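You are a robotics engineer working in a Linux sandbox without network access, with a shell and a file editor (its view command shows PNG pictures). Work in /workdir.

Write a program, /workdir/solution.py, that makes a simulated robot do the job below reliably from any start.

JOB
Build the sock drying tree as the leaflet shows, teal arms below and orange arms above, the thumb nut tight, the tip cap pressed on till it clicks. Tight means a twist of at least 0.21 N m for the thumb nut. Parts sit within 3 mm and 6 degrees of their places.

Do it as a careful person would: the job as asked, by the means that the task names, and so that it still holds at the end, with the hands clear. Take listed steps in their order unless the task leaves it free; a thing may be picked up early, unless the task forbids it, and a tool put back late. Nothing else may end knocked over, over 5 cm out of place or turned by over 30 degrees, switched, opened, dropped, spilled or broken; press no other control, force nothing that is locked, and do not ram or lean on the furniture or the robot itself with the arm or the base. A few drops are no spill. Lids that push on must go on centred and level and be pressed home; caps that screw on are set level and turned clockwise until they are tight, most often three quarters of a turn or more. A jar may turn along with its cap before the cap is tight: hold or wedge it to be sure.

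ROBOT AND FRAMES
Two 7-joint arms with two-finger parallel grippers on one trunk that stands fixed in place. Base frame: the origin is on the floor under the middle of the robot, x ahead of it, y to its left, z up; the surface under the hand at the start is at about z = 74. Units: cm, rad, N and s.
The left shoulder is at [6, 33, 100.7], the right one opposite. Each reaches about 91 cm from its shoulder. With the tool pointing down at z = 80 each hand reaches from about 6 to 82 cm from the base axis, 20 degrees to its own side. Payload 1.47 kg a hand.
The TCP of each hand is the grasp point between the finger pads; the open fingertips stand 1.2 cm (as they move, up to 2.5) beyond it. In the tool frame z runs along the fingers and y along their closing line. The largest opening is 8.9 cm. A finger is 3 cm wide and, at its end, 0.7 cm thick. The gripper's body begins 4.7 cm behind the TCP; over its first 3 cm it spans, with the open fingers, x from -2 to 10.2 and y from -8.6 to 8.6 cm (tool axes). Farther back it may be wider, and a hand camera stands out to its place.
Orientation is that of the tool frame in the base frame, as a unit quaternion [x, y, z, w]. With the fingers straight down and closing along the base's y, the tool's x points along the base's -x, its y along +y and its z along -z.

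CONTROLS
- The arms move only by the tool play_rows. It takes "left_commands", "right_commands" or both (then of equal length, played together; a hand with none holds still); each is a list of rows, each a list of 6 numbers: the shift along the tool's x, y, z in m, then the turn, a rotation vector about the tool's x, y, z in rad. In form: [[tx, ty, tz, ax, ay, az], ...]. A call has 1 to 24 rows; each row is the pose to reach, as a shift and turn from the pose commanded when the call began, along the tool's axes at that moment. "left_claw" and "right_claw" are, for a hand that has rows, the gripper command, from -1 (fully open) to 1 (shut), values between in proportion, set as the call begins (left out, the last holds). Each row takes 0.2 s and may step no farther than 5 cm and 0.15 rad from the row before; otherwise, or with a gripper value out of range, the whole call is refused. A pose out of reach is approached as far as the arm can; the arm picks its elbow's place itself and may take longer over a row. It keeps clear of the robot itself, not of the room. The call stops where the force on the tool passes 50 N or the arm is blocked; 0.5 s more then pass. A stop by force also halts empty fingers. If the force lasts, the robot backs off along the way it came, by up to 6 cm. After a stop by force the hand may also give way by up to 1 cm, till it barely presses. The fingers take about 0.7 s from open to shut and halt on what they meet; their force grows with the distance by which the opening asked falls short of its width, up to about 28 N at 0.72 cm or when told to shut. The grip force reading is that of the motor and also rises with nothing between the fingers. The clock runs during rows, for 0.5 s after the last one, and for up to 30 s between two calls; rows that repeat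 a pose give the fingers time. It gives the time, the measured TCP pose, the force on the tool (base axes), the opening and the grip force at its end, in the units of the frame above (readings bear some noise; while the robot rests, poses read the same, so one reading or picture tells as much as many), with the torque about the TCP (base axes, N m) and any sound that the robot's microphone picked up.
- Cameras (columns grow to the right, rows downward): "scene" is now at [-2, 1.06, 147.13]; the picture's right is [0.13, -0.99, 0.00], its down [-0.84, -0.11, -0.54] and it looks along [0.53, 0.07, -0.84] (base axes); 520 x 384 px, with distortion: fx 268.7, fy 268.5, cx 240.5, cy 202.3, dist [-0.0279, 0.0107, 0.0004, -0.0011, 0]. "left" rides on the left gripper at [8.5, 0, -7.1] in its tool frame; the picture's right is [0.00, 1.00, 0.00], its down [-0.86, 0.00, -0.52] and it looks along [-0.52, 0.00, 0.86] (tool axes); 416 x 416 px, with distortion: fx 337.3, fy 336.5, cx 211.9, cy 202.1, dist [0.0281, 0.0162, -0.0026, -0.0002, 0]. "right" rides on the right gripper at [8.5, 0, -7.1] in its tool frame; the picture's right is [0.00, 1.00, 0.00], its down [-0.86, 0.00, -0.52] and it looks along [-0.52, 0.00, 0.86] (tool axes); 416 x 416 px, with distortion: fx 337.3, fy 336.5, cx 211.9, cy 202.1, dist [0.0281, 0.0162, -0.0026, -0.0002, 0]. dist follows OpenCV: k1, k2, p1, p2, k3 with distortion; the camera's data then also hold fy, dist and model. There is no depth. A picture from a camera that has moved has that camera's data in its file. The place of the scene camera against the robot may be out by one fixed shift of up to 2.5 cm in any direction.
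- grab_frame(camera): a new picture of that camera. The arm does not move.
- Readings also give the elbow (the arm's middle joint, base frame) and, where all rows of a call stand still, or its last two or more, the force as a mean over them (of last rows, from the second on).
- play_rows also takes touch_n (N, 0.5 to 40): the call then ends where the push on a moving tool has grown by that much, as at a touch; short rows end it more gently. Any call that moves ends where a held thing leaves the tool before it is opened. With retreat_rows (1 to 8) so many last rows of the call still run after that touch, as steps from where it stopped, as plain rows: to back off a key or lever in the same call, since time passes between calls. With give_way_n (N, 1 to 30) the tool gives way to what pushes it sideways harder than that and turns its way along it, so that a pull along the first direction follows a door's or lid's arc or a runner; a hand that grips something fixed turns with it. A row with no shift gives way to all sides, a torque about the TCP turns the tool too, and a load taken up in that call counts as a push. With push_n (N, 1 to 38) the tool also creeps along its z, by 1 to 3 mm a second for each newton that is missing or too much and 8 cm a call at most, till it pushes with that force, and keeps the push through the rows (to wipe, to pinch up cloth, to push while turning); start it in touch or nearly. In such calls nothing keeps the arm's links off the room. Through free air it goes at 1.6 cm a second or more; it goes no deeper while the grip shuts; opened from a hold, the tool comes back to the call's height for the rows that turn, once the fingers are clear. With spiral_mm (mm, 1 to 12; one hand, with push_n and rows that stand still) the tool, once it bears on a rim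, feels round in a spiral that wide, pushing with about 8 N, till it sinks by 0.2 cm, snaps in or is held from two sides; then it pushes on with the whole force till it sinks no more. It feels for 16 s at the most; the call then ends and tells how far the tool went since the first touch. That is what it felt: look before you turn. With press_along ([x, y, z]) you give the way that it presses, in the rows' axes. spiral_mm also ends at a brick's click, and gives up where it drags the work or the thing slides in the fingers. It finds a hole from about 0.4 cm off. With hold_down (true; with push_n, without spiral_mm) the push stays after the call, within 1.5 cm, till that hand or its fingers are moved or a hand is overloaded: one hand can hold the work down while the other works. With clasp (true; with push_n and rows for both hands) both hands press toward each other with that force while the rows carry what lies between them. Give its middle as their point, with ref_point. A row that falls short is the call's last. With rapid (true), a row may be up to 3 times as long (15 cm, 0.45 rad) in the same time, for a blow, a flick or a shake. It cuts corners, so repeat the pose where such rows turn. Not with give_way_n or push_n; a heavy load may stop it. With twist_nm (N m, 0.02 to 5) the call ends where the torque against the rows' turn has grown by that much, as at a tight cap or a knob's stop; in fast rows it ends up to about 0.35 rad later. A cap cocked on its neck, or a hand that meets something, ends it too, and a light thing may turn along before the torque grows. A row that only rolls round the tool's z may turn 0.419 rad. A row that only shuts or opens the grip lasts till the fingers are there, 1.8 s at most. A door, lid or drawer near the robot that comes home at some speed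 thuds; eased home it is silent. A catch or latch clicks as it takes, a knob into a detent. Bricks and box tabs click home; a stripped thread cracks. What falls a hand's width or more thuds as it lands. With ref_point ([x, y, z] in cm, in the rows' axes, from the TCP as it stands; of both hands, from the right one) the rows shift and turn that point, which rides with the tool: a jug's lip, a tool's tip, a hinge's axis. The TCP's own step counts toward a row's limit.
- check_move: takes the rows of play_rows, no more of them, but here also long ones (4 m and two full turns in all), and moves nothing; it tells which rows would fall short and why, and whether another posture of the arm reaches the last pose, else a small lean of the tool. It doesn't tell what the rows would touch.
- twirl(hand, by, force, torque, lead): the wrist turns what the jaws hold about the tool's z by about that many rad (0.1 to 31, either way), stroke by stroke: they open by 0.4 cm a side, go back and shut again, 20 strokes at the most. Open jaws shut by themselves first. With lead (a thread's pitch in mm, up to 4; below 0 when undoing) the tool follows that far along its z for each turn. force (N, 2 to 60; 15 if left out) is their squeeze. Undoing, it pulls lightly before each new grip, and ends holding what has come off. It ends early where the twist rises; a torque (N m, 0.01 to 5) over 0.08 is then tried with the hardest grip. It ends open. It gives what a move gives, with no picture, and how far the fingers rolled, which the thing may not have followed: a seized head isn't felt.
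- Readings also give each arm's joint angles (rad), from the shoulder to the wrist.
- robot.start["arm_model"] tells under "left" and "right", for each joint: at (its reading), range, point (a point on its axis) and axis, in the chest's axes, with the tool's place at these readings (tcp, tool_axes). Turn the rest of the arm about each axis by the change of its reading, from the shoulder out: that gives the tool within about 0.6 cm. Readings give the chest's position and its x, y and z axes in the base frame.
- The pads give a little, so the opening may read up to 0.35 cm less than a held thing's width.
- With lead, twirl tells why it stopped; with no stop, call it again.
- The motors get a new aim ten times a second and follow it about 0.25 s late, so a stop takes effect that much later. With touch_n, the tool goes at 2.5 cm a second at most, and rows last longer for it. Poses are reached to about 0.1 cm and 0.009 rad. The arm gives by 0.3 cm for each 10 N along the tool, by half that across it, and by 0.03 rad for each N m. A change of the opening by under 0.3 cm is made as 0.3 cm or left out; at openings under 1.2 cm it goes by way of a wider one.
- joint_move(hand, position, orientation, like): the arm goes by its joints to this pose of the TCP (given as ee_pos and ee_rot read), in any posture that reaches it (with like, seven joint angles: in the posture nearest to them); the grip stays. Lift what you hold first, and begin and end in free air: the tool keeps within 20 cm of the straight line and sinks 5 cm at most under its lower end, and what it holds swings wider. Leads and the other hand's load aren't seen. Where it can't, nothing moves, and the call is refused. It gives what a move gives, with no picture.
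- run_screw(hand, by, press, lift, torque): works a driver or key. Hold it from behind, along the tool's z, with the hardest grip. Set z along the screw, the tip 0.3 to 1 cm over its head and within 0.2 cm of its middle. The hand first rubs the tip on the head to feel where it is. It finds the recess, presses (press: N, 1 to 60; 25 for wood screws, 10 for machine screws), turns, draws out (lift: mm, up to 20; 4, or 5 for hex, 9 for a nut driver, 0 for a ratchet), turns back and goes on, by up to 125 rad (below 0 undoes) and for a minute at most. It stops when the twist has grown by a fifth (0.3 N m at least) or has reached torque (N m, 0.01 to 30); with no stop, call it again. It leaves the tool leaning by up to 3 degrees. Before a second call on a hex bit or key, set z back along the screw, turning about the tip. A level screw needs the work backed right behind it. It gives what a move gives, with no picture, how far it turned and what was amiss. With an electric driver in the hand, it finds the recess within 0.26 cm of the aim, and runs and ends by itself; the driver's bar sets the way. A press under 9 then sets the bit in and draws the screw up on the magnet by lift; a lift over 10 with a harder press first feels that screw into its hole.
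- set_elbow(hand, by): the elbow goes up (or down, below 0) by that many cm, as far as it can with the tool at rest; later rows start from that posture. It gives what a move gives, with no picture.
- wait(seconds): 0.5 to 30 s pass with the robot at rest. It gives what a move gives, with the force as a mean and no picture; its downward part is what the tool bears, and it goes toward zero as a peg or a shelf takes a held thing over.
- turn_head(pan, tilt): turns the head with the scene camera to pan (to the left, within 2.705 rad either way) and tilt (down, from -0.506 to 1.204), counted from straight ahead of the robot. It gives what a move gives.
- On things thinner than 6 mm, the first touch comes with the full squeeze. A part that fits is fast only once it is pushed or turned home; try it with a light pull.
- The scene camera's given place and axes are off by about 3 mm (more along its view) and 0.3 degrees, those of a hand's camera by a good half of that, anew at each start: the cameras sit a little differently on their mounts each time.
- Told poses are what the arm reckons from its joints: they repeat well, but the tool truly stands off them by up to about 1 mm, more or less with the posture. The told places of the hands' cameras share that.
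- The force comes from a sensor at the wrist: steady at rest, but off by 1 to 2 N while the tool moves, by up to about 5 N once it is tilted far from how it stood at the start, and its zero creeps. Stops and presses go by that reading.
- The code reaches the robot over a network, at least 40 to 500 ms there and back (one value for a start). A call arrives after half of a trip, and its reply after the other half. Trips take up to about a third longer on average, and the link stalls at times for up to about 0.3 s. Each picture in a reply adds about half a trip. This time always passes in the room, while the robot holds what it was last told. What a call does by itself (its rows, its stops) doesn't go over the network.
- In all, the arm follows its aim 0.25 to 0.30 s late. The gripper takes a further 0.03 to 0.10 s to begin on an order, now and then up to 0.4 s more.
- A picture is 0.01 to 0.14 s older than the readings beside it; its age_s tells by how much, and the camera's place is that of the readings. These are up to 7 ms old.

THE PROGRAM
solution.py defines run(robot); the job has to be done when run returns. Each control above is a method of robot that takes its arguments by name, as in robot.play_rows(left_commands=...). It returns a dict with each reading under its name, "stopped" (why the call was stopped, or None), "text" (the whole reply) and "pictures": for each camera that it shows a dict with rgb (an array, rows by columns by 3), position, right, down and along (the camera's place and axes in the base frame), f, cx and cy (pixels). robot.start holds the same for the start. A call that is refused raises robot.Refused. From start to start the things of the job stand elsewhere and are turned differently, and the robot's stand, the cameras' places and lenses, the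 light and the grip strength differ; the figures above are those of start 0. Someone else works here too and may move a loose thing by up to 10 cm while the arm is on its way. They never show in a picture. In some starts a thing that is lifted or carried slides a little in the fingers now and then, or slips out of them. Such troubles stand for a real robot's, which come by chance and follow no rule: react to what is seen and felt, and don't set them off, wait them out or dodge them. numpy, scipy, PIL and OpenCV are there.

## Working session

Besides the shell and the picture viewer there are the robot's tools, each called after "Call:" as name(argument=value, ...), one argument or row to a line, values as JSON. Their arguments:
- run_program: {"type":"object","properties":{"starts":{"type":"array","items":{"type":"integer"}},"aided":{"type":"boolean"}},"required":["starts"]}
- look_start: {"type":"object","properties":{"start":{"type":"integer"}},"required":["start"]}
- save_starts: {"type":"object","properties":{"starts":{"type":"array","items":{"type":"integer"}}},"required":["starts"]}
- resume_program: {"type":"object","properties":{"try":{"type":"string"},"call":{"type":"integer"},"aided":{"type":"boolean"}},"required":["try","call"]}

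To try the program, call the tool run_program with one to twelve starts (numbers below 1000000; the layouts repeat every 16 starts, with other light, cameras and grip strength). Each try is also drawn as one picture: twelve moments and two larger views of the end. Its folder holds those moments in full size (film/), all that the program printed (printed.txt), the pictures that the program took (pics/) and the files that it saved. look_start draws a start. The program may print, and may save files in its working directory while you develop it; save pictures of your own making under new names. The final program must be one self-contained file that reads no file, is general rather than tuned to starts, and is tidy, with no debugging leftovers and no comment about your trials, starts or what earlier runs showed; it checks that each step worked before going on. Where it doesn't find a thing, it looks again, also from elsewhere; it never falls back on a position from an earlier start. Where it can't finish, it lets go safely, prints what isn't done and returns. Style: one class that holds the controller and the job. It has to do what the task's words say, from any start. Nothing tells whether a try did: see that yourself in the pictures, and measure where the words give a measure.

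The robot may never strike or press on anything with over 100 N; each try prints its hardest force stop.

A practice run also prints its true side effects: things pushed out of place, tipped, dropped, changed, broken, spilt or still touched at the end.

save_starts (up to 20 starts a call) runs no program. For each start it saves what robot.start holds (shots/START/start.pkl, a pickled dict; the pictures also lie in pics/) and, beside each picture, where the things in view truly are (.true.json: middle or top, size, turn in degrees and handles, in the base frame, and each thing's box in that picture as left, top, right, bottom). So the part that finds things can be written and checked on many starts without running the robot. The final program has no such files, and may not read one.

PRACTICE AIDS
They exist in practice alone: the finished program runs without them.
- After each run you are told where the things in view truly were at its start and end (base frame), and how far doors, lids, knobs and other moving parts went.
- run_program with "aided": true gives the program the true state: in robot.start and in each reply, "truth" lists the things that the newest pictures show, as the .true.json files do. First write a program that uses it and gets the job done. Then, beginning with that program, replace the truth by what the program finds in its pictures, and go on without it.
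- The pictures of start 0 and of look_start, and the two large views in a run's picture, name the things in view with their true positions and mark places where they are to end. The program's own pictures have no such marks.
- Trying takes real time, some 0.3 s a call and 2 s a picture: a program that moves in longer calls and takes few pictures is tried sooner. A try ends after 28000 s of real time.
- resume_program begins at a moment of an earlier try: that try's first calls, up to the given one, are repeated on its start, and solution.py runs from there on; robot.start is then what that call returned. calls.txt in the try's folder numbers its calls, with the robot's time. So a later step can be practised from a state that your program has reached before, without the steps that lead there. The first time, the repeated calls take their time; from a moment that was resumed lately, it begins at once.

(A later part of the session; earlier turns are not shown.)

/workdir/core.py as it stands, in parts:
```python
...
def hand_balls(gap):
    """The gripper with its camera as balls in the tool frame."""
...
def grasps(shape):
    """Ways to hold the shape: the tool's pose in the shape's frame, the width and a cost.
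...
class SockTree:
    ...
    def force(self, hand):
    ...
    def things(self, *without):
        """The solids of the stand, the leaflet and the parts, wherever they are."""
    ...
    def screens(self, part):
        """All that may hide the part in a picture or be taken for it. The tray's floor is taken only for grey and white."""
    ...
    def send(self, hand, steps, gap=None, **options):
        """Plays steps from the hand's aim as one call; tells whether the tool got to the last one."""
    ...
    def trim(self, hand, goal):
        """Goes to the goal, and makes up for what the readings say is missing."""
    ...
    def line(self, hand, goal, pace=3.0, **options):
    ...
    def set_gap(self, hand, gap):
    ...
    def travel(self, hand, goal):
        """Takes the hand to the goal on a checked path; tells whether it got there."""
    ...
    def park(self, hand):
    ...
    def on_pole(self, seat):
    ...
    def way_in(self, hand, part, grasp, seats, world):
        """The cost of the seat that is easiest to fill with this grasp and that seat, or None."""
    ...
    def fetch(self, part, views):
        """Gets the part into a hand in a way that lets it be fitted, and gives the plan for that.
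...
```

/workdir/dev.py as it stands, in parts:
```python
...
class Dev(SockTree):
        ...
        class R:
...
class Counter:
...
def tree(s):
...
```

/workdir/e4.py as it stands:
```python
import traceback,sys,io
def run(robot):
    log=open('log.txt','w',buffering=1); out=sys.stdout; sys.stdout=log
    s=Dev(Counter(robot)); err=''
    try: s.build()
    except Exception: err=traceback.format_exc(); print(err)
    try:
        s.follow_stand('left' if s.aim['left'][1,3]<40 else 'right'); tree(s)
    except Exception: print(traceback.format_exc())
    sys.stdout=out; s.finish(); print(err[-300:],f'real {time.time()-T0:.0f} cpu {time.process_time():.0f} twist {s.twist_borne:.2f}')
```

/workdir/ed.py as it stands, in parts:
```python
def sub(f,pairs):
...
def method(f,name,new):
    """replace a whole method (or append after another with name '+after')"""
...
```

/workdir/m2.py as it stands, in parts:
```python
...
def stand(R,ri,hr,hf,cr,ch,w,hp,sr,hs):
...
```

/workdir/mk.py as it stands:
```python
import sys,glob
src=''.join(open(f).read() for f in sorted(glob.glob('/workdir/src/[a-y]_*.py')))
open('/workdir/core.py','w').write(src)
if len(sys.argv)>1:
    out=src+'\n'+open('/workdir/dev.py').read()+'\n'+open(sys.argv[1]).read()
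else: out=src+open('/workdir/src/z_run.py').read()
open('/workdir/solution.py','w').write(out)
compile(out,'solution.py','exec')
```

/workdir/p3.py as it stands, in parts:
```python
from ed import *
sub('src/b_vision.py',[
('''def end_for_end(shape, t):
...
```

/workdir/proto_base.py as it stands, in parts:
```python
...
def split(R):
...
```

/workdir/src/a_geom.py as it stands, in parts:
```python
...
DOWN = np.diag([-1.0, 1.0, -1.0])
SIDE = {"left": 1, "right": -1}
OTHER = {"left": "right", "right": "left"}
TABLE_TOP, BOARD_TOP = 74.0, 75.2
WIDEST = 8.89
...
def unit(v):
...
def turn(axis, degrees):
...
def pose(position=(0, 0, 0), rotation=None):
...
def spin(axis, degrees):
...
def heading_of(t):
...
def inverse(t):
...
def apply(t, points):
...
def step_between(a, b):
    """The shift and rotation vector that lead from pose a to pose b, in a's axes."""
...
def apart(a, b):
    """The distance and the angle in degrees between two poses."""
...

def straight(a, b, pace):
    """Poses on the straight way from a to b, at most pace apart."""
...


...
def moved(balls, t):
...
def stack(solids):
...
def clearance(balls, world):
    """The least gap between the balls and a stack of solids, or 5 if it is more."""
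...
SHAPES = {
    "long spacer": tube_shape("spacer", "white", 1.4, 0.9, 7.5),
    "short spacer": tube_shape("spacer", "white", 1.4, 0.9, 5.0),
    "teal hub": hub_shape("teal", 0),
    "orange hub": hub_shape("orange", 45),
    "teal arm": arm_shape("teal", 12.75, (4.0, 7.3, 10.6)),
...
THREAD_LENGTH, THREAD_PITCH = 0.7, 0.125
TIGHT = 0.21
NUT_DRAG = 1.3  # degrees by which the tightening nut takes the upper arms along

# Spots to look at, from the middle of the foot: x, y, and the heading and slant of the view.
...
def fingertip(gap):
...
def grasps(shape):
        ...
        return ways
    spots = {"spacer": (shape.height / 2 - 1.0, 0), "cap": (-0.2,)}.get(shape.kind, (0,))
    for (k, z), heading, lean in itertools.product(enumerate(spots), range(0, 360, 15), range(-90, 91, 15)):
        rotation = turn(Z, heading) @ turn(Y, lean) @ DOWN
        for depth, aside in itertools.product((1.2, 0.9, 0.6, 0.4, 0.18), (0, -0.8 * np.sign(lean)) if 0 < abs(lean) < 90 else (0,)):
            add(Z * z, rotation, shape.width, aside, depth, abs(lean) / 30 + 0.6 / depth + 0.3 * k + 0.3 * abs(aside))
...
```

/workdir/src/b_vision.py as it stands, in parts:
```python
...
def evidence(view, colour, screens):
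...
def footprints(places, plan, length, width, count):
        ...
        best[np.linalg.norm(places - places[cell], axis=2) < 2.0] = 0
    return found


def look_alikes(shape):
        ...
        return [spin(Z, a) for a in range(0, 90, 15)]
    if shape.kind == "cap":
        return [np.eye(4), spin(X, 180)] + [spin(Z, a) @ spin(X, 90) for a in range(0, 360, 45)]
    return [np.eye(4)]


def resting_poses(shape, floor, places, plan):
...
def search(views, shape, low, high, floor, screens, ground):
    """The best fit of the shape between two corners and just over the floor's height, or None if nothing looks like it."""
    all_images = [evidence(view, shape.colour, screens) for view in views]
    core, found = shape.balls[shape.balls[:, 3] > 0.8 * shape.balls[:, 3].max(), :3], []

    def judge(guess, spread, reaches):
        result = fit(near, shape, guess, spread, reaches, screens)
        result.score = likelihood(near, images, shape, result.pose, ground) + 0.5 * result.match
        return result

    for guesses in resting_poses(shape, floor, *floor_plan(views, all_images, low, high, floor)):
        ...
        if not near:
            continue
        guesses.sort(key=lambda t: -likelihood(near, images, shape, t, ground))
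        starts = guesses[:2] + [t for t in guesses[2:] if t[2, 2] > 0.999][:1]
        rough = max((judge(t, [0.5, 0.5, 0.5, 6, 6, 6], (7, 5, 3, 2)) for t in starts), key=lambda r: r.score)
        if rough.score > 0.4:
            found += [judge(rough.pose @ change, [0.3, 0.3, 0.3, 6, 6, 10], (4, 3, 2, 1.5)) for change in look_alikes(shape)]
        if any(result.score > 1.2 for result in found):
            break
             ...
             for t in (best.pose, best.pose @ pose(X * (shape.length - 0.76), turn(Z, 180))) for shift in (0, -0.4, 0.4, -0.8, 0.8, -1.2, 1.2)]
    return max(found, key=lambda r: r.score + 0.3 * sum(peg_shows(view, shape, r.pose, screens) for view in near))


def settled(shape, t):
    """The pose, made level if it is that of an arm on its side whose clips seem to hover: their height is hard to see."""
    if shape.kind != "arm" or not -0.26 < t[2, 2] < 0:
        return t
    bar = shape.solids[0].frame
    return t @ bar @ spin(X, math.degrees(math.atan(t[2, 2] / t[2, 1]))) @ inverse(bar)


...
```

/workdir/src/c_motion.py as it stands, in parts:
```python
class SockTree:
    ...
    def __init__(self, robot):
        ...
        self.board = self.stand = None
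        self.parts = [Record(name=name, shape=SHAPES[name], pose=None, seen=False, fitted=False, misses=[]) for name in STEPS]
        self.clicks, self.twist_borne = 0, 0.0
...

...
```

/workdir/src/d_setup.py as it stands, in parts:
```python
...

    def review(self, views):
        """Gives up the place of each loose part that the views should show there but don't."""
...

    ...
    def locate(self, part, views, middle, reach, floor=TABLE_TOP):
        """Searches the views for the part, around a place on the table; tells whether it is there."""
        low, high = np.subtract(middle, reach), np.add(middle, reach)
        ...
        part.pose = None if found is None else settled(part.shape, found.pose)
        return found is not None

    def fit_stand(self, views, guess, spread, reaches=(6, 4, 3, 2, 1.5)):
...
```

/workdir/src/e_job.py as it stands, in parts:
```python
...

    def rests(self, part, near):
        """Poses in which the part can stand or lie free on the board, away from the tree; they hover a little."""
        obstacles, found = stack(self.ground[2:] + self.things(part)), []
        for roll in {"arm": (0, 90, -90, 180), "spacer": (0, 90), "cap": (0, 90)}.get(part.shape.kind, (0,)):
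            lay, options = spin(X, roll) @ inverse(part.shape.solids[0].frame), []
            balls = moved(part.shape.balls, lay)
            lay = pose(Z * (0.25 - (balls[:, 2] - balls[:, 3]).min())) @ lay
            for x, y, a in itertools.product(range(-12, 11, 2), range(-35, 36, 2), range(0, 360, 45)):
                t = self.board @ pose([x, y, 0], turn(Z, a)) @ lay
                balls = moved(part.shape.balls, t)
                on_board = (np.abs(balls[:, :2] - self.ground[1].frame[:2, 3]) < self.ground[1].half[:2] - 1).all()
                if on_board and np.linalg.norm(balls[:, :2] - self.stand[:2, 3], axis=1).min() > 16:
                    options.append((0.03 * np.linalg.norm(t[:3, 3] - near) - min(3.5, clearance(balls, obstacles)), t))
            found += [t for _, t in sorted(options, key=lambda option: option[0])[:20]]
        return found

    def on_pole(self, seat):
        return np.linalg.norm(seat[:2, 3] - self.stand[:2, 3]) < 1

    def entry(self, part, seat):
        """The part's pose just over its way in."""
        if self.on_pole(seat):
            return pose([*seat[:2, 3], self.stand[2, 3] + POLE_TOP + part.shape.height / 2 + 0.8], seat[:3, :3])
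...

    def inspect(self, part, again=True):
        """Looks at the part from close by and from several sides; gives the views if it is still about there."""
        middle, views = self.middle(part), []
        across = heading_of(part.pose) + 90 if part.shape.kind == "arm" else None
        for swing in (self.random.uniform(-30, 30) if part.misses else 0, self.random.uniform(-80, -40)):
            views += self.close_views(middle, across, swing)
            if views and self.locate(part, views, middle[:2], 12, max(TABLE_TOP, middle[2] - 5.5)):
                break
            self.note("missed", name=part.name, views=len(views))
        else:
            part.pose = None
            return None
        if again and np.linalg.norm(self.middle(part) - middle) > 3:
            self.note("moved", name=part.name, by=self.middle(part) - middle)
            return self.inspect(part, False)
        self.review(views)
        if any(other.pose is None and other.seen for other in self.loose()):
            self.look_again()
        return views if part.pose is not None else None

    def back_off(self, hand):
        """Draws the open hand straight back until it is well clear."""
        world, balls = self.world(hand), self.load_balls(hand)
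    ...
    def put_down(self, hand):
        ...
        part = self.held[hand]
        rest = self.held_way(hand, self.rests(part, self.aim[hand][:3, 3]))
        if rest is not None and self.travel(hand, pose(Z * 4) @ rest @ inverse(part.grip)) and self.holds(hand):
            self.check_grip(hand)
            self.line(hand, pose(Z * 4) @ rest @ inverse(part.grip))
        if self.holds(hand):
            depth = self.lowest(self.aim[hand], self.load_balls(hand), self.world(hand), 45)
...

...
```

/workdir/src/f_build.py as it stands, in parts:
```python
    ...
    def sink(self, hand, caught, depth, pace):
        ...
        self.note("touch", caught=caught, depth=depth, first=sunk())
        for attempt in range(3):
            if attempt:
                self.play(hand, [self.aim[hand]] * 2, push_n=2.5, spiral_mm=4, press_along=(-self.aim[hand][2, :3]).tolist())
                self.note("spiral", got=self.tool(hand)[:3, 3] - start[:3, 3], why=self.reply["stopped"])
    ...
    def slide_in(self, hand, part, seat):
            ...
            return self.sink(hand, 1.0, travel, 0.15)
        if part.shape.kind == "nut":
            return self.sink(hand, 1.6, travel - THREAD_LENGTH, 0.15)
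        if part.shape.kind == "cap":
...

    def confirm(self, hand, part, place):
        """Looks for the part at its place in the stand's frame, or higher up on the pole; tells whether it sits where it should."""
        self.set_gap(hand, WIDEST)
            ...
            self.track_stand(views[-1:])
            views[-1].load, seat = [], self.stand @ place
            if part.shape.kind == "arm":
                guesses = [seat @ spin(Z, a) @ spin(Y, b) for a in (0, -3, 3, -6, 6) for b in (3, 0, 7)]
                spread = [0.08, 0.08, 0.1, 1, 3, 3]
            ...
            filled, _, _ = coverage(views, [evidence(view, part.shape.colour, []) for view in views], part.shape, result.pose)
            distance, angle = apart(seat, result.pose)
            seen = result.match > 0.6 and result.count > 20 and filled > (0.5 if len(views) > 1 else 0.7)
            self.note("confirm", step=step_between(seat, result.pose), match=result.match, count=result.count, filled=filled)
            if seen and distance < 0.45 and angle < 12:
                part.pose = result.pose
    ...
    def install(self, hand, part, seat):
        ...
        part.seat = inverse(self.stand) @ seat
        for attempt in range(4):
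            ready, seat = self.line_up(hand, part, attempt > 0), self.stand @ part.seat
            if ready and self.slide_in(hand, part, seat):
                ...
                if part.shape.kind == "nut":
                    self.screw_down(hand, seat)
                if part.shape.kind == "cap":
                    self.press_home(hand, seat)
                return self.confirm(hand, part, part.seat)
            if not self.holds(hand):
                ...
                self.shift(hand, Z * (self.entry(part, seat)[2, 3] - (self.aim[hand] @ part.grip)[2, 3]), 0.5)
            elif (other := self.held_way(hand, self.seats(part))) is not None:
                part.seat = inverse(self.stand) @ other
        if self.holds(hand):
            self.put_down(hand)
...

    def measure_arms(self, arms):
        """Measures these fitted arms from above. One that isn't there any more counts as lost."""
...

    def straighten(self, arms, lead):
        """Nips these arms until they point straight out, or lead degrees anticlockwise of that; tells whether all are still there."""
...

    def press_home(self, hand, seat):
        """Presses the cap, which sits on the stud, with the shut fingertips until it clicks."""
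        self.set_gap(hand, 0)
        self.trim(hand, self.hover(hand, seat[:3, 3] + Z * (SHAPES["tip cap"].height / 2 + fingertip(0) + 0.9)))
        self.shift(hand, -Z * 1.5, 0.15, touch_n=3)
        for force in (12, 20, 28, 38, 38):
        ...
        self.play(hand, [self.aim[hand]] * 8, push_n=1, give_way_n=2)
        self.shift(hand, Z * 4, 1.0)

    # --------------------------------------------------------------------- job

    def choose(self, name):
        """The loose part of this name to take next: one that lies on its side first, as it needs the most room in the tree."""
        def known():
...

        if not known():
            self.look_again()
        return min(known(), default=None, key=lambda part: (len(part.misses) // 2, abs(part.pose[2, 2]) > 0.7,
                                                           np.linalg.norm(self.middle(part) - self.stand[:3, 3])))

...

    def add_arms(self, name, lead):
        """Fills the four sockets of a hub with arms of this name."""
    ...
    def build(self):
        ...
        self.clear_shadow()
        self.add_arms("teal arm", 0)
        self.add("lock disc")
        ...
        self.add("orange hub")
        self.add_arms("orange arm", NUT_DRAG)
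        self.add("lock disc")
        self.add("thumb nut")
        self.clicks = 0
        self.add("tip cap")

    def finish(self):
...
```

```bash
cd /workdir && cat > p4.py <<'EOF'
from ed import *
sub('src/b_vision.py',[
('''    """The best fit of the shape between two corners and just over the floor's height, or None if nothing looks like it."""''',
'''    """The best fit of the shape between two corners and just over the floor's height, or None if nothing looks like it.

    The fit is sure if it matches well and, for an arm, shows at which end the peg is.
    """'''),
('''+ 0.5 * result.match
        return result''','''+ 0.5 * result.match
        result.sure = result.score > 1.1
        return result'''),
('''    return max(found, key=lambda r: r.score + 0.3 * sum(peg_shows(view, shape, r.pose, screens) for view in near))''',
'''    for result in found:
        peg = sum(peg_shows(view, shape, result.pose, screens) for view in near)
        result.score, result.sure = result.score + 0.3 * peg, result.sure and peg > 0.15
    return max(found, key=lambda r: r.score)'''),
('''    """The pose, made level if it is that of an arm on its side whose clips seem to hover: their height is hard to see."""
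    if shape.kind != "arm" or not -0.26 < t[2, 2] < 0:
        return t
    bar = shape.solids[0].frame
    return t @ bar @ spin(X, math.degrees(math.atan(t[2, 2] / t[2, 1]))) @ inverse(bar)''',
'''    """The pose, made level if it is that of an arm that seems to lean a little or to hold its clips in the air: its roll is hard to see."""
    roll, bar = math.degrees(math.atan2(t[2, 1], t[2, 2])), shape.solids[0].frame
    if shape.kind == "arm" and (abs(roll) < 18 or 90 < abs(roll) < 105):
        return t @ bar @ spin(X, 90 * round(roll / 90) - roll) @ inverse(bar)
    return t'''),
])
sub('src/a_geom.py',[
('''    spots = {"spacer": (shape.height / 2 - 1.0, 0), "cap": (-0.2,)}.get(shape.kind, (0,))
''','''    if shape.kind == "cap":
        for heading, lean in itertools.product(range(0, 360, 15), (-150, -135, -120, 120, 135, 150)):
            add(-Z * 0.5, turn(Z, heading) @ turn(Y, lean) @ DOWN, shape.width, 0, 0.3, 3, rough=True)
    spots = {"spacer": (shape.height / 2 - 1.0, 0), "cap": (-0.2,)}.get(shape.kind, (0,))
'''),
('(0, -0.8 * np.sign(lean)) if 0 < abs(lean) < 90 else (0,)):','{0, -0.8 * np.sign(lean)}):'),
('''NUT_DRAG = 1.3  # degrees by which the tightening nut takes the upper arms along''',
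'''# Degrees by which the nut takes the upper arms along: till it is snug, and from there till it is tight.
EARLY_DRAG, LATE_DRAG = 1.2, 0.5'''),
])
sub('src/d_setup.py',[
('''        """Searches the views for the part, around a place on the table; tells whether it is there."""''','''        """Searches the views for the part, around a place on the table; gives the fit, or None."""'''),
('''        return found is not None
''','''        return found
'''),
])
method('src/e_job.py','inspect','''
    def inspect(self, part, again=True):
        """Looks at the part from close by and from several sides; gives the views if it is still about there."""
        middle, views = self.middle(part), []
        across = heading_of(part.pose) + 90 if part.shape.kind == "arm" else None
        for swing in (self.random.uniform(-30, 30) if part.misses else 0, self.random.uniform(140, 170)):
            views += self.close_views(middle, across, swing)
            found = views and self.locate(part, views, middle[:2], 12, max(TABLE_TOP, middle[2] - 5.5))
            if found and found.sure:
                break
            self.note("unsure", name=part.name, views=len(views), score=found and found.score)
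        if not found:
            part.pose = None
            return None
        if again and np.linalg.norm(self.middle(part) - middle) > 3:
            self.note("moved", name=part.name, by=self.middle(part) - middle)
            return self.inspect(part, False)
        self.review(views)
        if self.missing():
            self.look_again()
        return views if part.pose is not None else None
''')
sub('src/d_setup.py',[
('''    def review(self, views):''','''    def missing(self):
        """Tells whether a part has gone from its place since the table was last looked over."""
        return any(part.pose is None and part.seen for part in self.loose())

    def review(self, views):'''),
])
sub('src/e_job.py',[
('''            lay = pose(Z * (0.25 - (balls[:, 2] - balls[:, 3]).min())) @ lay
''','''            hover = 0.7 if roll and part.shape.kind == "cap" else 0.25
            lay = pose(Z * (hover - (balls[:, 2] - balls[:, 3]).min())) @ lay
'''),
('''                    options.append((0.03 * np.linalg.norm(t[:3, 3] - near) - min(3.5, clearance(balls, obstacles)), t))
            found += [t for _, t in sorted(options, key=lambda option: option[0])[:20]]''',
'''                    cramped = max(0, 32 - (t[0, 3] - self.chest[0, 3]))
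                    options.append((0.03 * np.linalg.norm(t[:3, 3] - near) + 0.1 * cramped - min(3.5, clearance(balls, obstacles)), t))
            found += [t for _, t in sorted(options, key=lambda option: option[0])[:24]]'''),
('''        rest = self.held_way(hand, self.rests(part, self.aim[hand][:3, 3]))
        if rest is not None and self.travel(hand, pose(Z * 4) @ rest @ inverse(part.grip)) and self.holds(hand):
            self.check_grip(hand)
            self.line(hand, pose(Z * 4) @ rest @ inverse(part.grip))
''','''        rests = self.rests(part, self.aim[hand][:3, 3])
        for _ in range(3):
            rest = self.held_way(hand, rests) if self.holds(hand) else None
            if rest is not None and self.travel(hand, pose(Z * 4) @ rest @ inverse(part.grip)) and self.holds(hand):
                self.check_grip(hand)
                self.line(hand, pose(Z * 4) @ rest @ inverse(part.grip))
                break
            rests = [other for other in rests if other is not rest]
'''),
])
method('src/f_build.py','line_up','''
    def line_up(self, hand, part):
        """Holds the part over its way in, by what the cameras show; tells whether it does."""
        for measured in (False, True):
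            over = pose(Z * 2) @ self.entry(part, self.stand @ part.seat)
            if not self.travel(hand, over @ inverse(part.grip)) or not self.holds(hand):
                return False
            if self.track_stand([self.check_grip(hand, from_side=part.shape.kind == "arm")]) or measured:
                break
            self.follow_stand(hand)
        seat = self.stand @ part.seat
        return self.holds(hand) and self.held_way(hand, [seat]) is not None and self.trim(hand, self.entry(part, seat) @ inverse(part.grip))
''')
sub('src/f_build.py',[
('''        for attempt in range(3):
            if attempt:
                self.play''','''        if sunk() < 0.35:
            return False
        for attempt in range(3):
            if attempt:
                self.play'''),
('''        for attempt in range(4):
            ready, seat = self.line_up(hand, part, attempt > 0), self.stand @ part.seat''','''        tried = []
        for _ in range(4):
            ready, seat = self.line_up(hand, part), self.stand @ part.seat'''),
('''            elif (other := self.held_way(hand, self.seats(part))) is not None:
                part.seat = inverse(self.stand) @ other
''','''                continue
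            tried.append(seat)
            seat = self.held_way(hand, [t for t in self.seats(part) if all(apart(t, other)[1] > 20 for other in tried)])
            if seat is None:
                break
            part.seat = inverse(self.stand) @ seat
'''),
('for b in (3, 0, 7)]','for b in (3, 0, 7, 12, -6)]'),
('''        """The loose part of this name to take next: one that lies on its side first, as it needs the most room in the tree."""''',
'''        """The loose part of this name to take next: first one that is caught in the tree, then one on its side, which needs the most room there."""'''),
('''        if not known():
            self.look_again()
        return min(known(), default=None, key=lambda part: (len(part.misses) // 2, abs(part.pose[2, 2]) > 0.7,
''','''        if self.missing() or not known():
            self.look_again()
        return min(known(), default=None, key=lambda part: (self.middle(part)[2] < BOARD_TOP + 9, len(part.misses) // 2, abs(part.pose[2, 2]) > 0.7,
'''),
('''                if part.shape.kind == "nut":
                    self.screw_down(hand, seat)''','''                if part.shape.kind == "nut":
                    self.run_down(hand, seat)'''),
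('''        self.add_arms("orange arm", NUT_DRAG)
        self.add("lock disc")
        self.add("thumb nut")
''','''        self.add_arms("orange arm", EARLY_DRAG + LATE_DRAG)
        self.add("lock disc")
        self.tighten(self.add("thumb nut"))
'''),
])
method('src/f_build.py','measure_arms','''
    def nearer_hand(self):
        return min(SIDE, key=lambda hand: np.linalg.norm(self.aim[hand][:3, 3] - self.stand[:3, 3]))

    def arms(self, colour):
        return [part for part in self.fitted() if part.name == colour + " arm"]

    def sideways(self, arms, lead=0.0):
        """How far the middle of each arm lies to the left of its seat, with the seats turned anticlockwise by lead degrees."""
        return np.array([apply(inverse(self.stand @ spin(Z, lead) @ arm.seat), self.middle(arm))[1] for arm in arms])

    def measure_arms(self):
        """Measures the fitted arms from above, and gives those that aren't there any more.

        Once there are upper arms, the lower ones tell how far the foot has turned on the board.
        """
        hand, lower, upper, gone = self.nearer_hand(), self.arms("teal"), self.arms("orange"), []
        self.park(OTHER[hand])
        self.set_gap(hand, WIDEST)
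        target = np.array([*self.stand[:2, 3], (upper or lower)[0].pose[2, 3]])
        views = [self.view_of(hand, target, 34, SIDE[hand] * heading, 18) for heading in (20, 110)]
        views = [view for view in views if view is not None]
        if not views or not self.track_stand(views):
            self.follow_stand(hand)
        for arm in upper + lower if views else []:
            guesses = [arm.pose @ spin(Z, a) for a in (0, -3, 3, -6, 6, -9, 9, -12)]
            result = best_fit(views, arm.shape, guesses, [0.1, 0.1, 0.1, 1, 3, 3], self.screens(arm))
            filled, seen, _ = coverage(views, [evidence(view, arm.shape.colour, []) for view in views], arm.shape, result.pose)
            self.note("arm", match=result.match, filled=filled, step=step_between(self.stand @ arm.seat, result.pose))
            if result.match > 0.5:
                arm.pose = result.pose
            elif seen > 2 and filled < 0.5:
                gone.append(arm)
        if upper:
            radius = np.linalg.norm(self.middle(lower[0])[:2] - self.stand[:2, 3])
            self.stand = self.stand @ spin(Z, math.degrees(np.median(self.sideways(lower)) / radius))
            self.note("foot", heading=heading_of(self.stand))
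        return gone
''')
method('src/f_build.py','straighten','''
    def straighten(self, colour, lead):
        """Nips the arms of this colour until they point straight out, or lead degrees anticlockwise of that; gives those that are gone."""
        arms = self.arms(colour)
        for tries_left in range(6, -1, -1):
            gone = [arm for arm in self.measure_arms() if arm.shape.colour == colour]
            errors = self.sideways(arms, lead)
            self.note("sides", errors=errors)
            if gone or not tries_left or abs(errors.mean()) < 0.09 and np.abs(errors).max() < 0.17:
                return gone
            worst = np.abs(errors).argmax()
            self.nip(arms[worst], self.stand @ spin(Z, lead) @ arms[worst].seat, abs(errors[worst]))
''')
method('src/f_build.py','nip','''
    def nip(self, arm, seat, error):
        """Turns a fitted arm, which lies so far to one side, into line with its seat by shutting the fingers on it."""
        arm.pose = seat @ spin(Y, math.degrees(step_between(seat, arm.pose)[4]))
        plan = self.plan(arm, [seat])
        if plan is not None:
            plan.gap += 2 * error
            self.park(OTHER[plan.hand])
            self.set_gap(plan.hand, plan.gap)
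            tool = arm.pose @ plan.grasp.tool
            if self.travel(plan.hand, tool @ pose(-Z * 5)) and self.close_on(plan.hand, tool, plan):
                self.set_gap(plan.hand, plan.gap)
                self.back_off(plan.hand)
            else:
                arm.misses.append((plan.hand, tool))
            self.set_gap(plan.hand, WIDEST)
''')
method('src/f_build.py','screw_down','''
    def reach_nut(self, hand, height):
        """Sets the open fingers, pointing straight down, round the nut, whose middle is at this height; gives the height of the tool."""
        self.park(OTHER[hand])
        self.set_gap(hand, NUT_GAP)
        level = height + fingertip(SHAPES["thumb nut"].width) - 0.35
        self.trim(hand, self.hover(hand, np.array([*self.stand[:2, 3], level])))
        return level

    def run_down(self, hand, seat):
        """Turns the nut, which sits on the start of its thread, down until it is snug."""
        end = self.reach_nut(hand, seat[2, 3] + THREAD_LENGTH) - THREAD_LENGTH
        for _ in range(14):
            self.roll(hand, self.wrist_room(hand)[0])
            self.set_gap(hand, 0)
            left = max(0, self.aim[hand][2, 3] - end)
            self.roll(hand, self.wrist_room(hand)[1], min(THREAD_PITCH, left), twist_nm=0.1)
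            snug = self.reply["stopped"] and left < 0.3
            self.note("stroke", left=left, twist=self.twist(hand), force=self.force(hand), why=self.reply["stopped"])
            self.set_gap(hand, NUT_GAP)
            if snug:
                break
        self.back_off(hand)

    def turn_tight(self, hand, nut):
        """Turns the snug nut slowly until it bears more than the twist asked for."""
        self.reach_nut(hand, nut.pose[2, 3])
        for attempt in range(8):
            self.roll(hand, self.wrist_room(hand)[0] + 1 + 0.25 * attempt)
            self.set_gap(hand, 0)
            self.send(hand, [[0, 0, 0, 0, 0, 0.08 * k] for k in range(1, 22)], twist_nm=TIGHT + 0.04)
            self.note("turned", why=self.reply["stopped"])
            self.set_gap(hand, NUT_GAP)
            self.twist_borne = self.try_twist(hand)
            self.set_gap(hand, NUT_GAP)
            if self.twist_borne > TIGHT + 0.035:
                break
        self.back_off(hand)

    def slacken(self, hand, nut):
        self.reach_nut(hand, nut.pose[2, 3])
        self.roll(hand, self.wrist_room(hand)[0] + 2.6)
        self.set_gap(hand, 0)
        self.send(hand, [[0, 0, 0, 0, 0, -0.08 * k] for k in range(1, 10)])
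        self.twist_borne = 0.0
        self.set_gap(hand, NUT_GAP)
        self.back_off(hand)

    def tighten(self, nut):
        """Tightens the snug nut. It takes the upper arms along, so they are set straight first and measured afterwards."""
        for tries_left in range(2, -1, -1):
            self.straighten("orange", LATE_DRAG)
            self.turn_tight(self.nearer_hand(), nut)
            self.measure_arms()
            self.note("final sides", errors=self.sideways(self.arms("orange")), lower=self.sideways(self.arms("teal")))
            if not tries_left or np.abs(self.sideways(self.arms("orange"))).max() < 0.24:
                return
            self.slacken(self.nearer_hand(), nut)
''')
method('src/f_build.py','add_arms','''
    def add_arms(self, colour, lead):
        """Fills the four sockets of a hub with the arms of its colour."""
        for _ in range(4):
            while len(self.arms(colour)) < 4:
                self.add(colour + " arm")
            gone = self.straighten(colour, lead)
            if not gone:
                return
            for arm in gone:
                arm.fitted, arm.pose = False, None
        raise RuntimeError(f"the {colour} arms do not stay in their hub")
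''')
sub('src/f_build.py',[('self.add_arms("teal arm", 0)','self.add_arms("teal", 0)'),('self.add_arms("orange arm",','self.add_arms("orange",')])
sub('src/a_geom.py',[('TIGHT = 0.21\n','TIGHT = 0.21\nNUT_GAP = 4.2\n')])
EOF
python3 p4.py && python3 mk.py e4.py && grep -n "def hover" -A10 src/f_build.py
```

```text
170:    def hover(self, hand, point):
171-        """Takes the hand, pointing straight down, to 3 cm over the point; gives its pose at the point."""
172-        options = [pose(point, turn(Z, heading) @ DOWN) for heading in range(0, 360, 30)]
173-        postures = [self.easy_posture(hand, pose(Z * 3) @ t) for t in options]
174-        for _, k in sorted((strain(q), k) for k, q in enumerate(postures) if q is not None):
175-            if self.travel(hand, pose(Z * 3) @ options[k]):
176-                return options[k]
177-        raise RuntimeError("the top of the pole is out of reach")
178-
179-    def wrist_room(self, hand):
180-        """How far the wrist may roll anticlockwise and clockwise."""
```

```bash
cd /workdir && cat > t38.py <<'EOF'
import glob,re,collections,sys
import numpy as np
D=collections.defaultdict(list)
for f in sorted(sum((glob.glob(f'runs/{k}_*/log.txt') for k in sys.argv[1:]),[])):
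    name=None; cur=[]
    for l in open(f):
        m=re.search(r'pick name=(.*?) hand',l)
        if m or l.startswith('=='):
            if cur: D[name].append((cur,l.startswith('=='),f))
            cur=[]
            if m: name=m.group(1)
        m=re.search(r'confirm step=\[(.*?)\] match=(\S+) count=(\S+) filled=(\S+)',l)
        if m: cur.append((float(m.group(2)),int(m.group(3)),float(m.group(4)),[float(x) for x in m.group(1).split()]))
for n,v in D.items():
    ok=[c for c,o,f in v if o]
    print(n,len(v),'views',collections.Counter(len(c) for c in ok),'min match/count/filled',np.min([c[-1][:3] for c in ok],0),'max dist %.2f ang %.1f'%(max(np.linalg.norm(c[-1][3][:3]) for c in ok),max(np.linalg.norm(c[-1][3][3:]) for c in ok)))
    for c,o,f in v:
        if not o: print('   FAIL',f[5:17],c[-1])
EOF
python3 t38.py 029 031
```

```text
long spacer 15 views Counter({1: 14, 2: 1}) min match/count/filled [ 0.66 59.    0.99] max dist 0.35 ang 1.8
teal hub 15 views Counter({1: 13, 2: 2}) min match/count/filled [  0.77 116.     0.8 ] max dist 0.40 ang 3.0
teal arm 61 views Counter({1: 59}) min match/count/filled [ 0.66 74.    0.98] max dist 0.36 ang 9.4
   FAIL 029_start45/ (0.26, 348, 0.24, [0.13, 0.04, -0.21, 0.0, -2.82, 3.7])
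   FAIL 031_start38/ (0.22, 322, 0.36, [0.13, 0.01, -0.21, -0.11, 3.28, 1.02])
lock disc 28 views Counter({1: 28}) min match/count/filled [ 0.72 74.    0.91] max dist 0.41 ang 1.9
short spacer 14 views Counter({1: 14}) min match/count/filled [ 0.76 44.    0.94] max dist 0.14 ang 1.4
orange hub 14 views Counter({1: 14}) min match/count/filled [  0.91 125.     0.81] max dist 0.22 ang 0.7
orange arm 57 views Counter({1: 47, 2: 8, 3: 1}) min match/count/filled [ 0.69 32.    0.51] max dist 0.29 ang 8.4
   FAIL 031_start38/ (0.49, 234, 0.84, [0.12, 0.0, 0.2, -0.1, 8.08, -1.93])
thumb nut 14 views Counter({1: 14}) min match/count/filled [ 0.64 52.    0.86] max dist 0.44 ang 2.2
tip cap 14 views Counter({1: 13}) min match/count/filled [ 0.87 31.    0.81] max dist 0.10 ang 1.7
   FAIL 029_start44/ (0.27, 105, 0.0, [-0.07, -0.03, 1.59, -0.06, -0.75, 0.0])
```

```bash
cd /workdir && cat > p5.py <<'EOF'
from ed import *
F='src/f_build.py'
method(F,'hover','''
    def reach_top(self, level, gap):
        """Takes a hand, pointing straight down with this opening, to this height on the pole's axis; gives that hand."""
        options = [pose([*self.stand[:2, 3], level], turn(Z, heading) @ DOWN) for heading in range(0, 360, 30)]
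        for hand in self.hands_by_nearness():
            self.park(OTHER[hand])
            self.set_gap(hand, gap)
            postures = [self.easy_posture(hand, pose(Z * 3) @ t) for t in options]
            for _, k in sorted((strain(q), k) for k, q in enumerate(postures) if q is not None):
                if self.travel(hand, pose(Z * 3) @ options[k]) and self.trim(hand, options[k]):
                    return hand
        raise RuntimeError("the top of the pole is out of reach")
''')
method(F,'nearer_hand','''
    def hands_by_nearness(self):
        return sorted(SIDE, key=lambda hand: np.linalg.norm(self.aim[hand][:3, 3] - self.stand[:3, 3]))
''')
method(F,'reach_nut','''
    def reach_nut(self, nut, above=0.0):
        """Sets a hand's open fingers round the nut, which is so far above its seat; gives that hand."""
        return self.reach_top((self.stand @ nut.seat)[2, 3] + above + fingertip(nut.shape.width) - 0.35, NUT_GAP)
''')
sub(F,[
('self.nearer_hand(), self.arms("teal")','self.hands_by_nearness()[0], self.arms("teal")'),
('''    def run_down(self, hand, seat):
        """Turns the nut, which sits on the start of its thread, down until it is snug."""
        end = self.reach_nut(hand, seat[2, 3] + THREAD_LENGTH) - THREAD_LENGTH
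''','''    def run_down(self, nut, above):
        """Turns the nut, which sits on its thread so far above its seat, down until it is snug."""
        hand = self.reach_nut(nut, above)
        end = self.aim[hand][2, 3] - above
'''),
('''    def turn_tight(self, hand, nut):''','''    def turn_tight(self, nut):'''),
('''        self.reach_nut(hand, nut.pose[2, 3])
        for attempt''','''        hand = self.reach_nut(nut)
        for attempt'''),
('''    def slacken(self, hand, nut):
        self.reach_nut(hand, nut.pose[2, 3])
''','''    def slacken(self, nut):
        hand = self.reach_nut(nut)
'''),
('self.turn_tight(self.nearer_hand(), nut)','self.turn_tight(nut)'),
('self.slacken(self.nearer_hand(), nut)','self.slacken(nut)'),
('''                    self.run_down(hand, seat)
                if part.shape.kind == "cap":
                    self.press_home(hand, seat)
''','''                    self.run_down(part, THREAD_LENGTH)
'''),
('''    def press_home(self, hand, seat):
        """Presses the cap, which sits on the stud, with the shut fingertips until it clicks."""
        self.set_gap(hand, 0)
        self.trim(hand, self.hover(hand, seat[:3, 3] + Z * (SHAPES["tip cap"].height / 2 + fingertip(0) + 0.9)))
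''','''    def press_home(self, cap):
        """Presses the cap, which sits on the stud, with shut fingertips until it clicks; tells whether it is still there."""
        hand = self.reach_top((self.stand @ cap.seat)[2, 3] + cap.shape.height / 2 + fingertip(0) + 0.9, 0)
'''),
('''        self.shift(hand, Z * 4, 1.0)
''','''        self.shift(hand, Z * 4, 1.0)
        return self.confirm(hand, cap)
'''),
('''    def confirm(self, hand, part, place):
        """Looks for the part at its place in the stand's frame, or higher up on the pole; tells whether it sits where it should."""''',
'''    def confirm(self, hand, part):
        """Looks for the part at its seat, or higher up on the pole; tells whether it sits where it should."""'''),
('[], self.stand @ place','[], self.stand @ part.seat'),
('return self.confirm(hand, part, part.seat)','return self.confirm(hand, part)'),
('''            distance, angle = apart(seat, result.pose)
            seen =''','''            seen ='''),
('if seen and distance < 0.45 and angle < 12:','if seen and sits_at(result.pose, seat):'),
('''        self.clicks = 0
        self.add("tip cap")
''','''        self.add_cap()
'''),
])
method(F,'add','''
    def in_place(self, part):
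        """Tells whether a part that counts as loose sits at a seat after all. A nut on its thread is turned down first."""
        if part.seat is None:
            return False
        seat = self.stand @ part.seat
        above = part.pose[2, 3] - seat[2, 3]
        if part.shape.kind == "nut" and self.on_pole(part.pose) and above < THREAD_LENGTH + 0.3:
            self.run_down(part, max(0, above))
            return self.confirm(self.hands_by_nearness()[0], part)
        return any(sits_at(part.pose, t) for t in self.seats(part) if apart(t, seat)[0] < 1)

    def add(self, name):
        """Puts a part of this name in its place in the tree."""
        for _ in range(14):
            part = self.choose(name)
            views = part and self.inspect(part)
            if views and (self.in_place(part) or (plan := self.fetch(part, views)) and self.install(plan.hand, part, plan.seat)):
                part.fitted = True
                return part
        raise RuntimeError(f"the {name} could not be fitted")

    def add_cap(self):
        cap, self.clicks = self.parts[-1], 0
        for _ in range(3):
            if not cap.fitted:
                self.add(cap.name)
            cap.fitted = self.press_home(cap)
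            if cap.fitted and self.clicks:
                return
''')
sub('src/c_motion.py',[('pose=None, seen=False','pose=None, seat=None, seen=False')])
sub('src/a_geom.py',[('''def straight(a, b, pace):''','''def sits_at(t, seat):
    distance, angle = apart(seat, t)
    return distance < 0.45 and angle < 12


def straight(a, b, pace):''')])
EOF
python3 p5.py && python3 mk.py e4.py && cat > t39.py <<'EOF'
from t30 import *
# offline: cap planning, upside down and lying
s=state('031_start41',15)
for p in s.parts: p.__dict__.setdefault('seat',None)
cap=s.parts[-1]; print(s.stand[:3,3])
for h in SIDE: put(s,h,home(h),WIDEST)
for name,P in [('upside',pose([40,-15,76.25],turn(X,180))),('upside tray',pose([*(s.stand[:2,3]+[-4,-4]),77.25],turn(X,180))),('upside table',pose([30,20,75.05],turn(X,180))),('upside under',pose([*(s.stand[:2,3]+[-11,0]),76.25],turn(X,180)))]:
    cap.pose=P; cap.misses=[]; t=time.time()
    a=s.plan(cap,s.seats(cap)); b=s.plan(cap,s.rests(cap,P[:3,3]),rough=True)
    print(name,a and a.cost,b and (b.hand,b.cost,b.grasp.tool[:3,3],b.grasp.tool[2,2],b.seat[:3,3],b.seat[:3,2]),round(time.time()-t))
s=state('031_start38',15); cap=s.parts[-1]
for h in SIDE: put(s,h,home(h),WIDEST)
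for c,ax in [([21.45,22.24,75.06],[-.96,.28,.02]),([21.77,22.16,75],[.94,-.31,.14]),([21.39,22.27,74.94],[-.96,.29,.02])]:
    z=unit(ax); x=unit(np.cross(Z,z)); cap.pose=pose(c,np.array([x,np.cross(z,x),z]).T); cap.misses=[]; t=time.time()
    a=s.plan(cap,s.seats(cap)); b=s.plan(cap,s.rests(cap,cap.pose[:3,3]),rough=True)
    print(c,a and (a.hand,a.cost,a.grasp.tool[:3,3]),b and (b.hand,b.cost,b.grasp.tool[:3,3],b.grasp.tool[2,2],b.seat[:3,3],b.seat[:3,2]),round(time.time()-t))
EOF
python3 t39.py
```

```text
[49.79  3.26 75.29]
upside None None 1
upside tray None None 1
upside table None ('left', np.float64(6.750534797290615), array([ 0.  ,  1.55, -2.05]), np.float64(0.7071067811865475), array([37.7 , 18.27, 76.9 ]), array([0.71, 0.71, 0.  ])) 3
upside under None None 1
[21.45, 22.24, 75.06] ('right', np.float64(6.766892807507922), array([0. , 1.9, 0.6])) ('right', np.float64(5.74914278890182), array([0. , 1.9, 0.6]), np.float64(-6.123233995736766e-17), array([31.67, 28.31, 76.95]), array([ 0., -1.,  0.])) 3
[21.77, 22.16, 75] None None 4
[21.39, 22.27, 74.94] ('right', np.float64(6.767963931400017), array([0. , 1.9, 0.6])) ('right', np.float64(5.750213912793915), array([0. , 1.9, 0.6]), np.float64(-6.123233995736766e-17), array([31.67, 28.31, 76.95]), array([ 0., -1.,  0.])) 2
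```

```bash
cd /workdir && cat > p6.py <<'EOF'
from ed import *
sub('src/a_geom.py',[
('''        for heading, lean in itertools.product(range(0, 360, 15), (-150, -135, -120, 120, 135, 150)):
            add(-Z * 0.5, turn(Z, heading) @ turn(Y, lean) @ DOWN, shape.width, 0, 0.3, 3, rough=True)''',
'''        for heading, lean, side in itertools.product(range(0, 360, 15), range(90, 151, 15), (1, -1)):
            add(-Z * (0.5 if lean > 90 else 1.0), turn(Z, heading) @ turn(Y, side * lean) @ DOWN, shape.width, 0, 0.3, 6, rough=True)'''),
])
EOF
python3 p6.py && python3 mk.py e4.py && cat > t39.py <<'EOF'
from t30 import *
s=state('031_start41',15)
cap=s.parts[-1]; print(s.stand[:3,3])
for h in SIDE: put(s,h,home(h),WIDEST)
cap.pose=pose([30,20,75]); R=s.rests(cap,s.stand[:3,3]); W=stack(s.ground+s.things(cap))
for x in (10,5,0,-5,-10,-15,-20):
    row=''
    for y in range(-35,36,5):
        P=s.stand@pose([x,y,-0.15],turn(X,180)); 
        while clearance(moved(cap.shape.balls,P),W)<-0.02: P=pose(Z*.05)@P
        if P[2,3]>77.5: row+=' .'; continue
        cap.pose=P; cap.misses=[]
        b=s.plan(cap,R,rough=True)
        cap.pose=P@spin(X,180); a=s.plan(cap,R,rough=True)
        row+=' '+('U' if b else 'o' if a else '-')
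    print('%3d'%x,row)
EOF
time python3 t39.py
```

```text
Still running in the background as job /tmp/bash_jobs.1000/4d0bd4922ca6 (pid 3395).
```

```bash
sleep 120; cat /tmp/bash_jobs.1000/4d0bd4922ca6/stdout /tmp/bash_jobs.1000/4d0bd4922ca6/stderr
```

```text
(no output)
```

```bash
kill -- -$(cat /tmp/bash_jobs.1000/4d0bd4922ca6/pid); cd /workdir; sed -i 's/for x in (10,5,0,-5,-10,-15,-20)/for x in (6,-6,-13)/; s/range(-35,36,5)/(-34,-24,-13,-6,0,12,25,36)/; s/a=s.plan(cap,R,rough=True)/a=b or s.plan(cap,s.seats(cap))/; s/^        b=s.plan/        t0=time.time(); b=s.plan/; s/else .-.)$/else "-")+"%-3d"%(time.time()-t0)/' t39.py; timeout 500 python3 -u t39.py
```

```text
[49.79  3.26 75.29]
  6  U4   o3   U2   . -6   o3   o2   U4  
 -6  U3   o3   U2   . -6   o3   o5   U3  
-13  U3   o5   U4   U2   U2   o7   o7   U3  
```

```bash
cd /workdir; cat > t39.py <<'EOF'
from t30 import *
s=state('031_start41',15)
cap=s.parts[-1]
for h in SIDE: put(s,h,home(h),WIDEST)
cap.pose=s.stand@pose([-6,-24,1.05],turn(X,180)); cap.misses=[]; R=s.rests(cap,cap.pose[:3,3]); W=stack(s.ground+s.room+s.things(cap))
print(sorted({tuple((r[:3,3]-s.stand[:3,3]).round(1)) for r in R}))
for g in grasps(cap.shape)[:10]:
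    t=cap.pose@g.tool
    print(round(math.degrees(math.acos(-g.tool[2,2]))),t[:3,2],[round(clearance(moved(hand_balls(w),t),W),2) for w in (2,3,3.8)],[s.way_in(h,cap,g,R,W) is not None for h in SIDE],
      [round(clearance(moved(hand_balls(3),R[-1]@g.tool),W),2)])
EOF
python3 t39.py
```

```text
[(np.float64(-8.1), np.float64(-33.0), np.float64(1.3)), (np.float64(-8.1), np.float64(-33.0), np.float64(1.6)), (np.float64(-6.1), np.float64(-33.0), np.float64(1.3)), (np.float64(-6.1), np.float64(-33.0), np.float64(1.6)), (np.float64(-4.1), np.float64(-33.0), np.float64(1.3)), (np.float64(-4.1), np.float64(-33.0), np.float64(1.6))]
90 [-1.  0.  0.] [np.float64(-5.55), np.float64(-5.55), np.float64(-5.55)] [False, False] [np.float64(-3.39)]
90 [ 1. -0.  0.] [np.float64(-2.45), np.float64(-2.45), np.float64(-2.45)] [False, False] [np.float64(-3.51)]
105 [-0.97  0.   -0.26] [np.float64(-5.19), np.float64(-5.19), np.float64(-5.19)] [False, False] [np.float64(-3.51)]
105 [ 0.97 -0.   -0.26] [np.float64(-1.32), np.float64(-1.26), np.float64(-1.59)] [False, False] [np.float64(-3.51)]
120 [-0.87  0.   -0.5 ] [np.float64(-3.26), np.float64(-3.26), np.float64(-3.26)] [False, False] [np.float64(-3.51)]
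120 [ 0.87 -0.   -0.5 ] [np.float64(-0.34), np.float64(-0.53), np.float64(-0.5)] [False, False] [np.float64(-3.51)]
135 [-0.71  0.   -0.71] [np.float64(-0.51), np.float64(-0.51), np.float64(-0.51)] [False, False] [np.float64(-3.51)]
135 [ 0.71 -0.   -0.71] [np.float64(0.28), np.float64(0.11), np.float64(-0.29)] [False, False] [np.float64(-3.51)]
150 [-0.5   0.   -0.87] [np.float64(0.54), np.float64(0.11), np.float64(-0.29)] [False, False] [np.float64(-3.51)]
150 [ 0.5  -0.   -0.87] [np.float64(0.54), np.float64(0.11), np.float64(-0.29)] [False, False] [np.float64(-3.51)]
```

```bash
cd /workdir; cat > p7.py <<'EOF'
from ed import *
method('src/e_job.py','rests','''
    def rests(self, part, near):
        """Poses, at a few places, in which the part can stand or lie free on the board, away from the tree; they hover a little."""
        obstacles, board, found = stack(self.ground[2:] + self.things(part)), self.ground[1], []
        for roll in {"arm": (0, 90, -90, 180), "spacer": (0, 90), "cap": (0, 90, 180)}.get(part.shape.kind, (0,)):
            lay, options = spin(X, roll) @ inverse(part.shape.solids[0].frame), []
            balls, hover = moved(part.shape.balls, lay), 0.7 if roll == 90 and part.shape.kind == "cap" else 0.25
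            lay = pose(Z * (hover - (balls[:, 2] - balls[:, 3]).min())) @ lay
            for x, y, heading in itertools.product(range(-12, 11, 2), range(-35, 36, 2), range(0, 360, 45)):
                spot = self.board @ pose([x, y, 0], turn(Z, heading))
                balls, place = moved(part.shape.balls, spot @ lay), spot[:3, 3]
                on_board = (np.abs(balls[:, :2] - board.frame[:2, 3]) < board.half[:2] - 1).all()
                if on_board and np.linalg.norm(balls[:, :2] - self.stand[:2, 3], axis=1).min() > 16 and (room := clearance(balls, obstacles)) > 0.8:
                    cramped = max(0, 32 - (place[0] - self.chest[0, 3]))
                    options.append(Record(cost=0.03 * np.linalg.norm(place - near) + 0.1 * cramped - min(3.5, room), place=place, pose=spot @ lay))
            options.sort(key=lambda option: option.cost)
            options = [option for option in options if option.cost < options[0].cost + 1.5]
            for _ in range(4):
                found += [option.pose for option in options if np.linalg.norm(option.place - options[0].place) < 7][:8]
                options = [option for option in options if np.linalg.norm(option.place - options[0].place) >= 7]
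        return found
''')
sub('src/a_geom.py',[('range(90, 151, 15), (1, -1)):','range(90, 181, 15), (1, -1)):'),('shape.width, 0, 0.3, 6, rough=True)','shape.width, 0, 0.3, 6 + 4 * (lean > 150), rough=True)')])
EOF
python3 p7.py; python3 mk.py e4.py; cat > t39.py <<'EOF'
from t30 import *
for run,k in (('031_start41',15),('031_start38',2),('031_start47',2)):
  s=state(run,k)
  for h in SIDE: put(s,h,home(h),WIDEST)
  for p in s.loose():
    if p.pose is None or p.name in('lock disc','orange hub'): continue
    t=time.time(); R=s.rests(p,p.pose[:3,3]); t1=time.time(); b=s.plan(p,R,rough=True)
    print(p.name,len(R),(s.middle(p)-s.stand[:3,3]).round(),b and (b.hand,round(b.cost,1),(b.seat[:3,3]-s.stand[:3,3]).round(),b.seat[:3,2]),round(t1-t,1),round(time.time()-t1,1))
EOF
timeout 560 python3 -u t39.py
```

```text
tip cap 96 [ -9. -14.   1.] ('right', np.float64(3.2), array([-10., -33.,   1.]), array([0., 0., 1.])) 0.6 6.7
teal arm 76 [-13.  31.   3.] ('right', np.float64(3.2), array([  8., -35.,   3.]), array([0., 0., 1.])) 1.4 3.8
teal arm 63 [-3. 25.  3.] ('left', np.float64(2.6), array([12., 35.,  3.]), array([0., 0., 1.])) 1.4 1.9
teal arm 82 [ 1. 25.  3.] ('left', np.float64(1.5), array([12., 35.,  3.]), array([0., 0., 1.])) 1.3 1.0
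teal arm 32 [-2. 35.  3.] ('left', np.float64(2.2), array([12., 35.,  3.]), array([0., 0., 1.])) 1.3 1.3
short spacer 64 [18. -3. -0.] ('left', np.float64(4.9), array([10., 33.,  3.]), array([0., 0., 1.])) 0.5 3.4
orange arm 48 [  5. -22.   3.] ('right', np.float64(1.7), array([ 10., -33.,   3.]), array([0., 0., 1.])) 1.3 0.4
orange arm 64 [-12. -34.   3.] ('right', np.float64(2.4), array([  8., -35.,   3.]), array([0., 0., 1.])) 1.3 2.6
orange arm 51 [ -8. -23.   4.] ('right', np.float64(2.4), array([  6., -35.,   3.]), array([0., 0., 1.])) 1.3 1.6
orange arm 46 [-12. -23.   4.] ('right', np.float64(2.4), array([  6., -35.,   3.]), array([0., 0., 1.])) 1.3 1.7
thumb nut 32 [-13.   5.   1.] ('left', np.float64(4.7), array([-12., -13.,   1.]), array([0., 0., 1.])) 0.2 9.3
tip cap 96 [-18.  19.  -0.] ('right', np.float64(8.0), array([-8., 15.,  2.]), array([-0.71, -0.71,  0.  ])) 0.6 1.2
teal arm 52 [-12.  25.   4.] ('right', np.float64(2.9), array([-14.,   9.,   3.]), array([0., 0., 1.])) 1.4 5.0
teal arm 53 [-4. 25.  4.] ('left', np.float64(1.8), array([12., 35.,  3.]), array([0., 0., 1.])) 1.4 1.1
teal arm 49 [-9. 34.  3.] ('left', np.float64(4.0), array([-0., 35.,  3.]), array([0., 0., 1.])) 1.5 7.7
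teal arm 66 [ 1. 25.  4.] ('left', np.float64(1.5), array([ -6., -17.,   3.]), array([0., 0., 1.])) 1.3 0.7
short spacer 64 [11.  3.  2.] ('left', np.float64(0.3), array([-12., -13.,   3.]), array([0., 0., 1.])) 0.5 1.0
orange arm 78 [  1. -24.   4.] ('right', np.float64(1.5), array([-7., 16.,  3.]), array([0., 0., 1.])) 1.3 0.8
orange arm 75 [  7. -41.   2.] ('right', np.float64(1.0), array([-13.,  10.,   3.]), array([0., 0., 1.])) 1.4 0.3
orange arm 63 [-12. -24.   4.] ('left', np.float64(2.9), array([ 3., 35.,  3.]), array([0., 0., 1.])) 1.4 3.2
orange arm 70 [  0. -33.   3.] ('right', np.float64(1.0), array([ 10., -33.,   3.]), array([0., 0., 1.])) 1.4 0.3
thumb nut 32 [ -2. -15.   1.] ('right', np.float64(2.2), array([ 10., -35.,   1.]), array([0., 0., 1.])) 0.2 10.4
tip cap 96 [-15.   6.   1.] ('left', np.float64(1.8), array([-10., -13.,   1.]), array([0., 0., 1.])) 0.7 33.6
```

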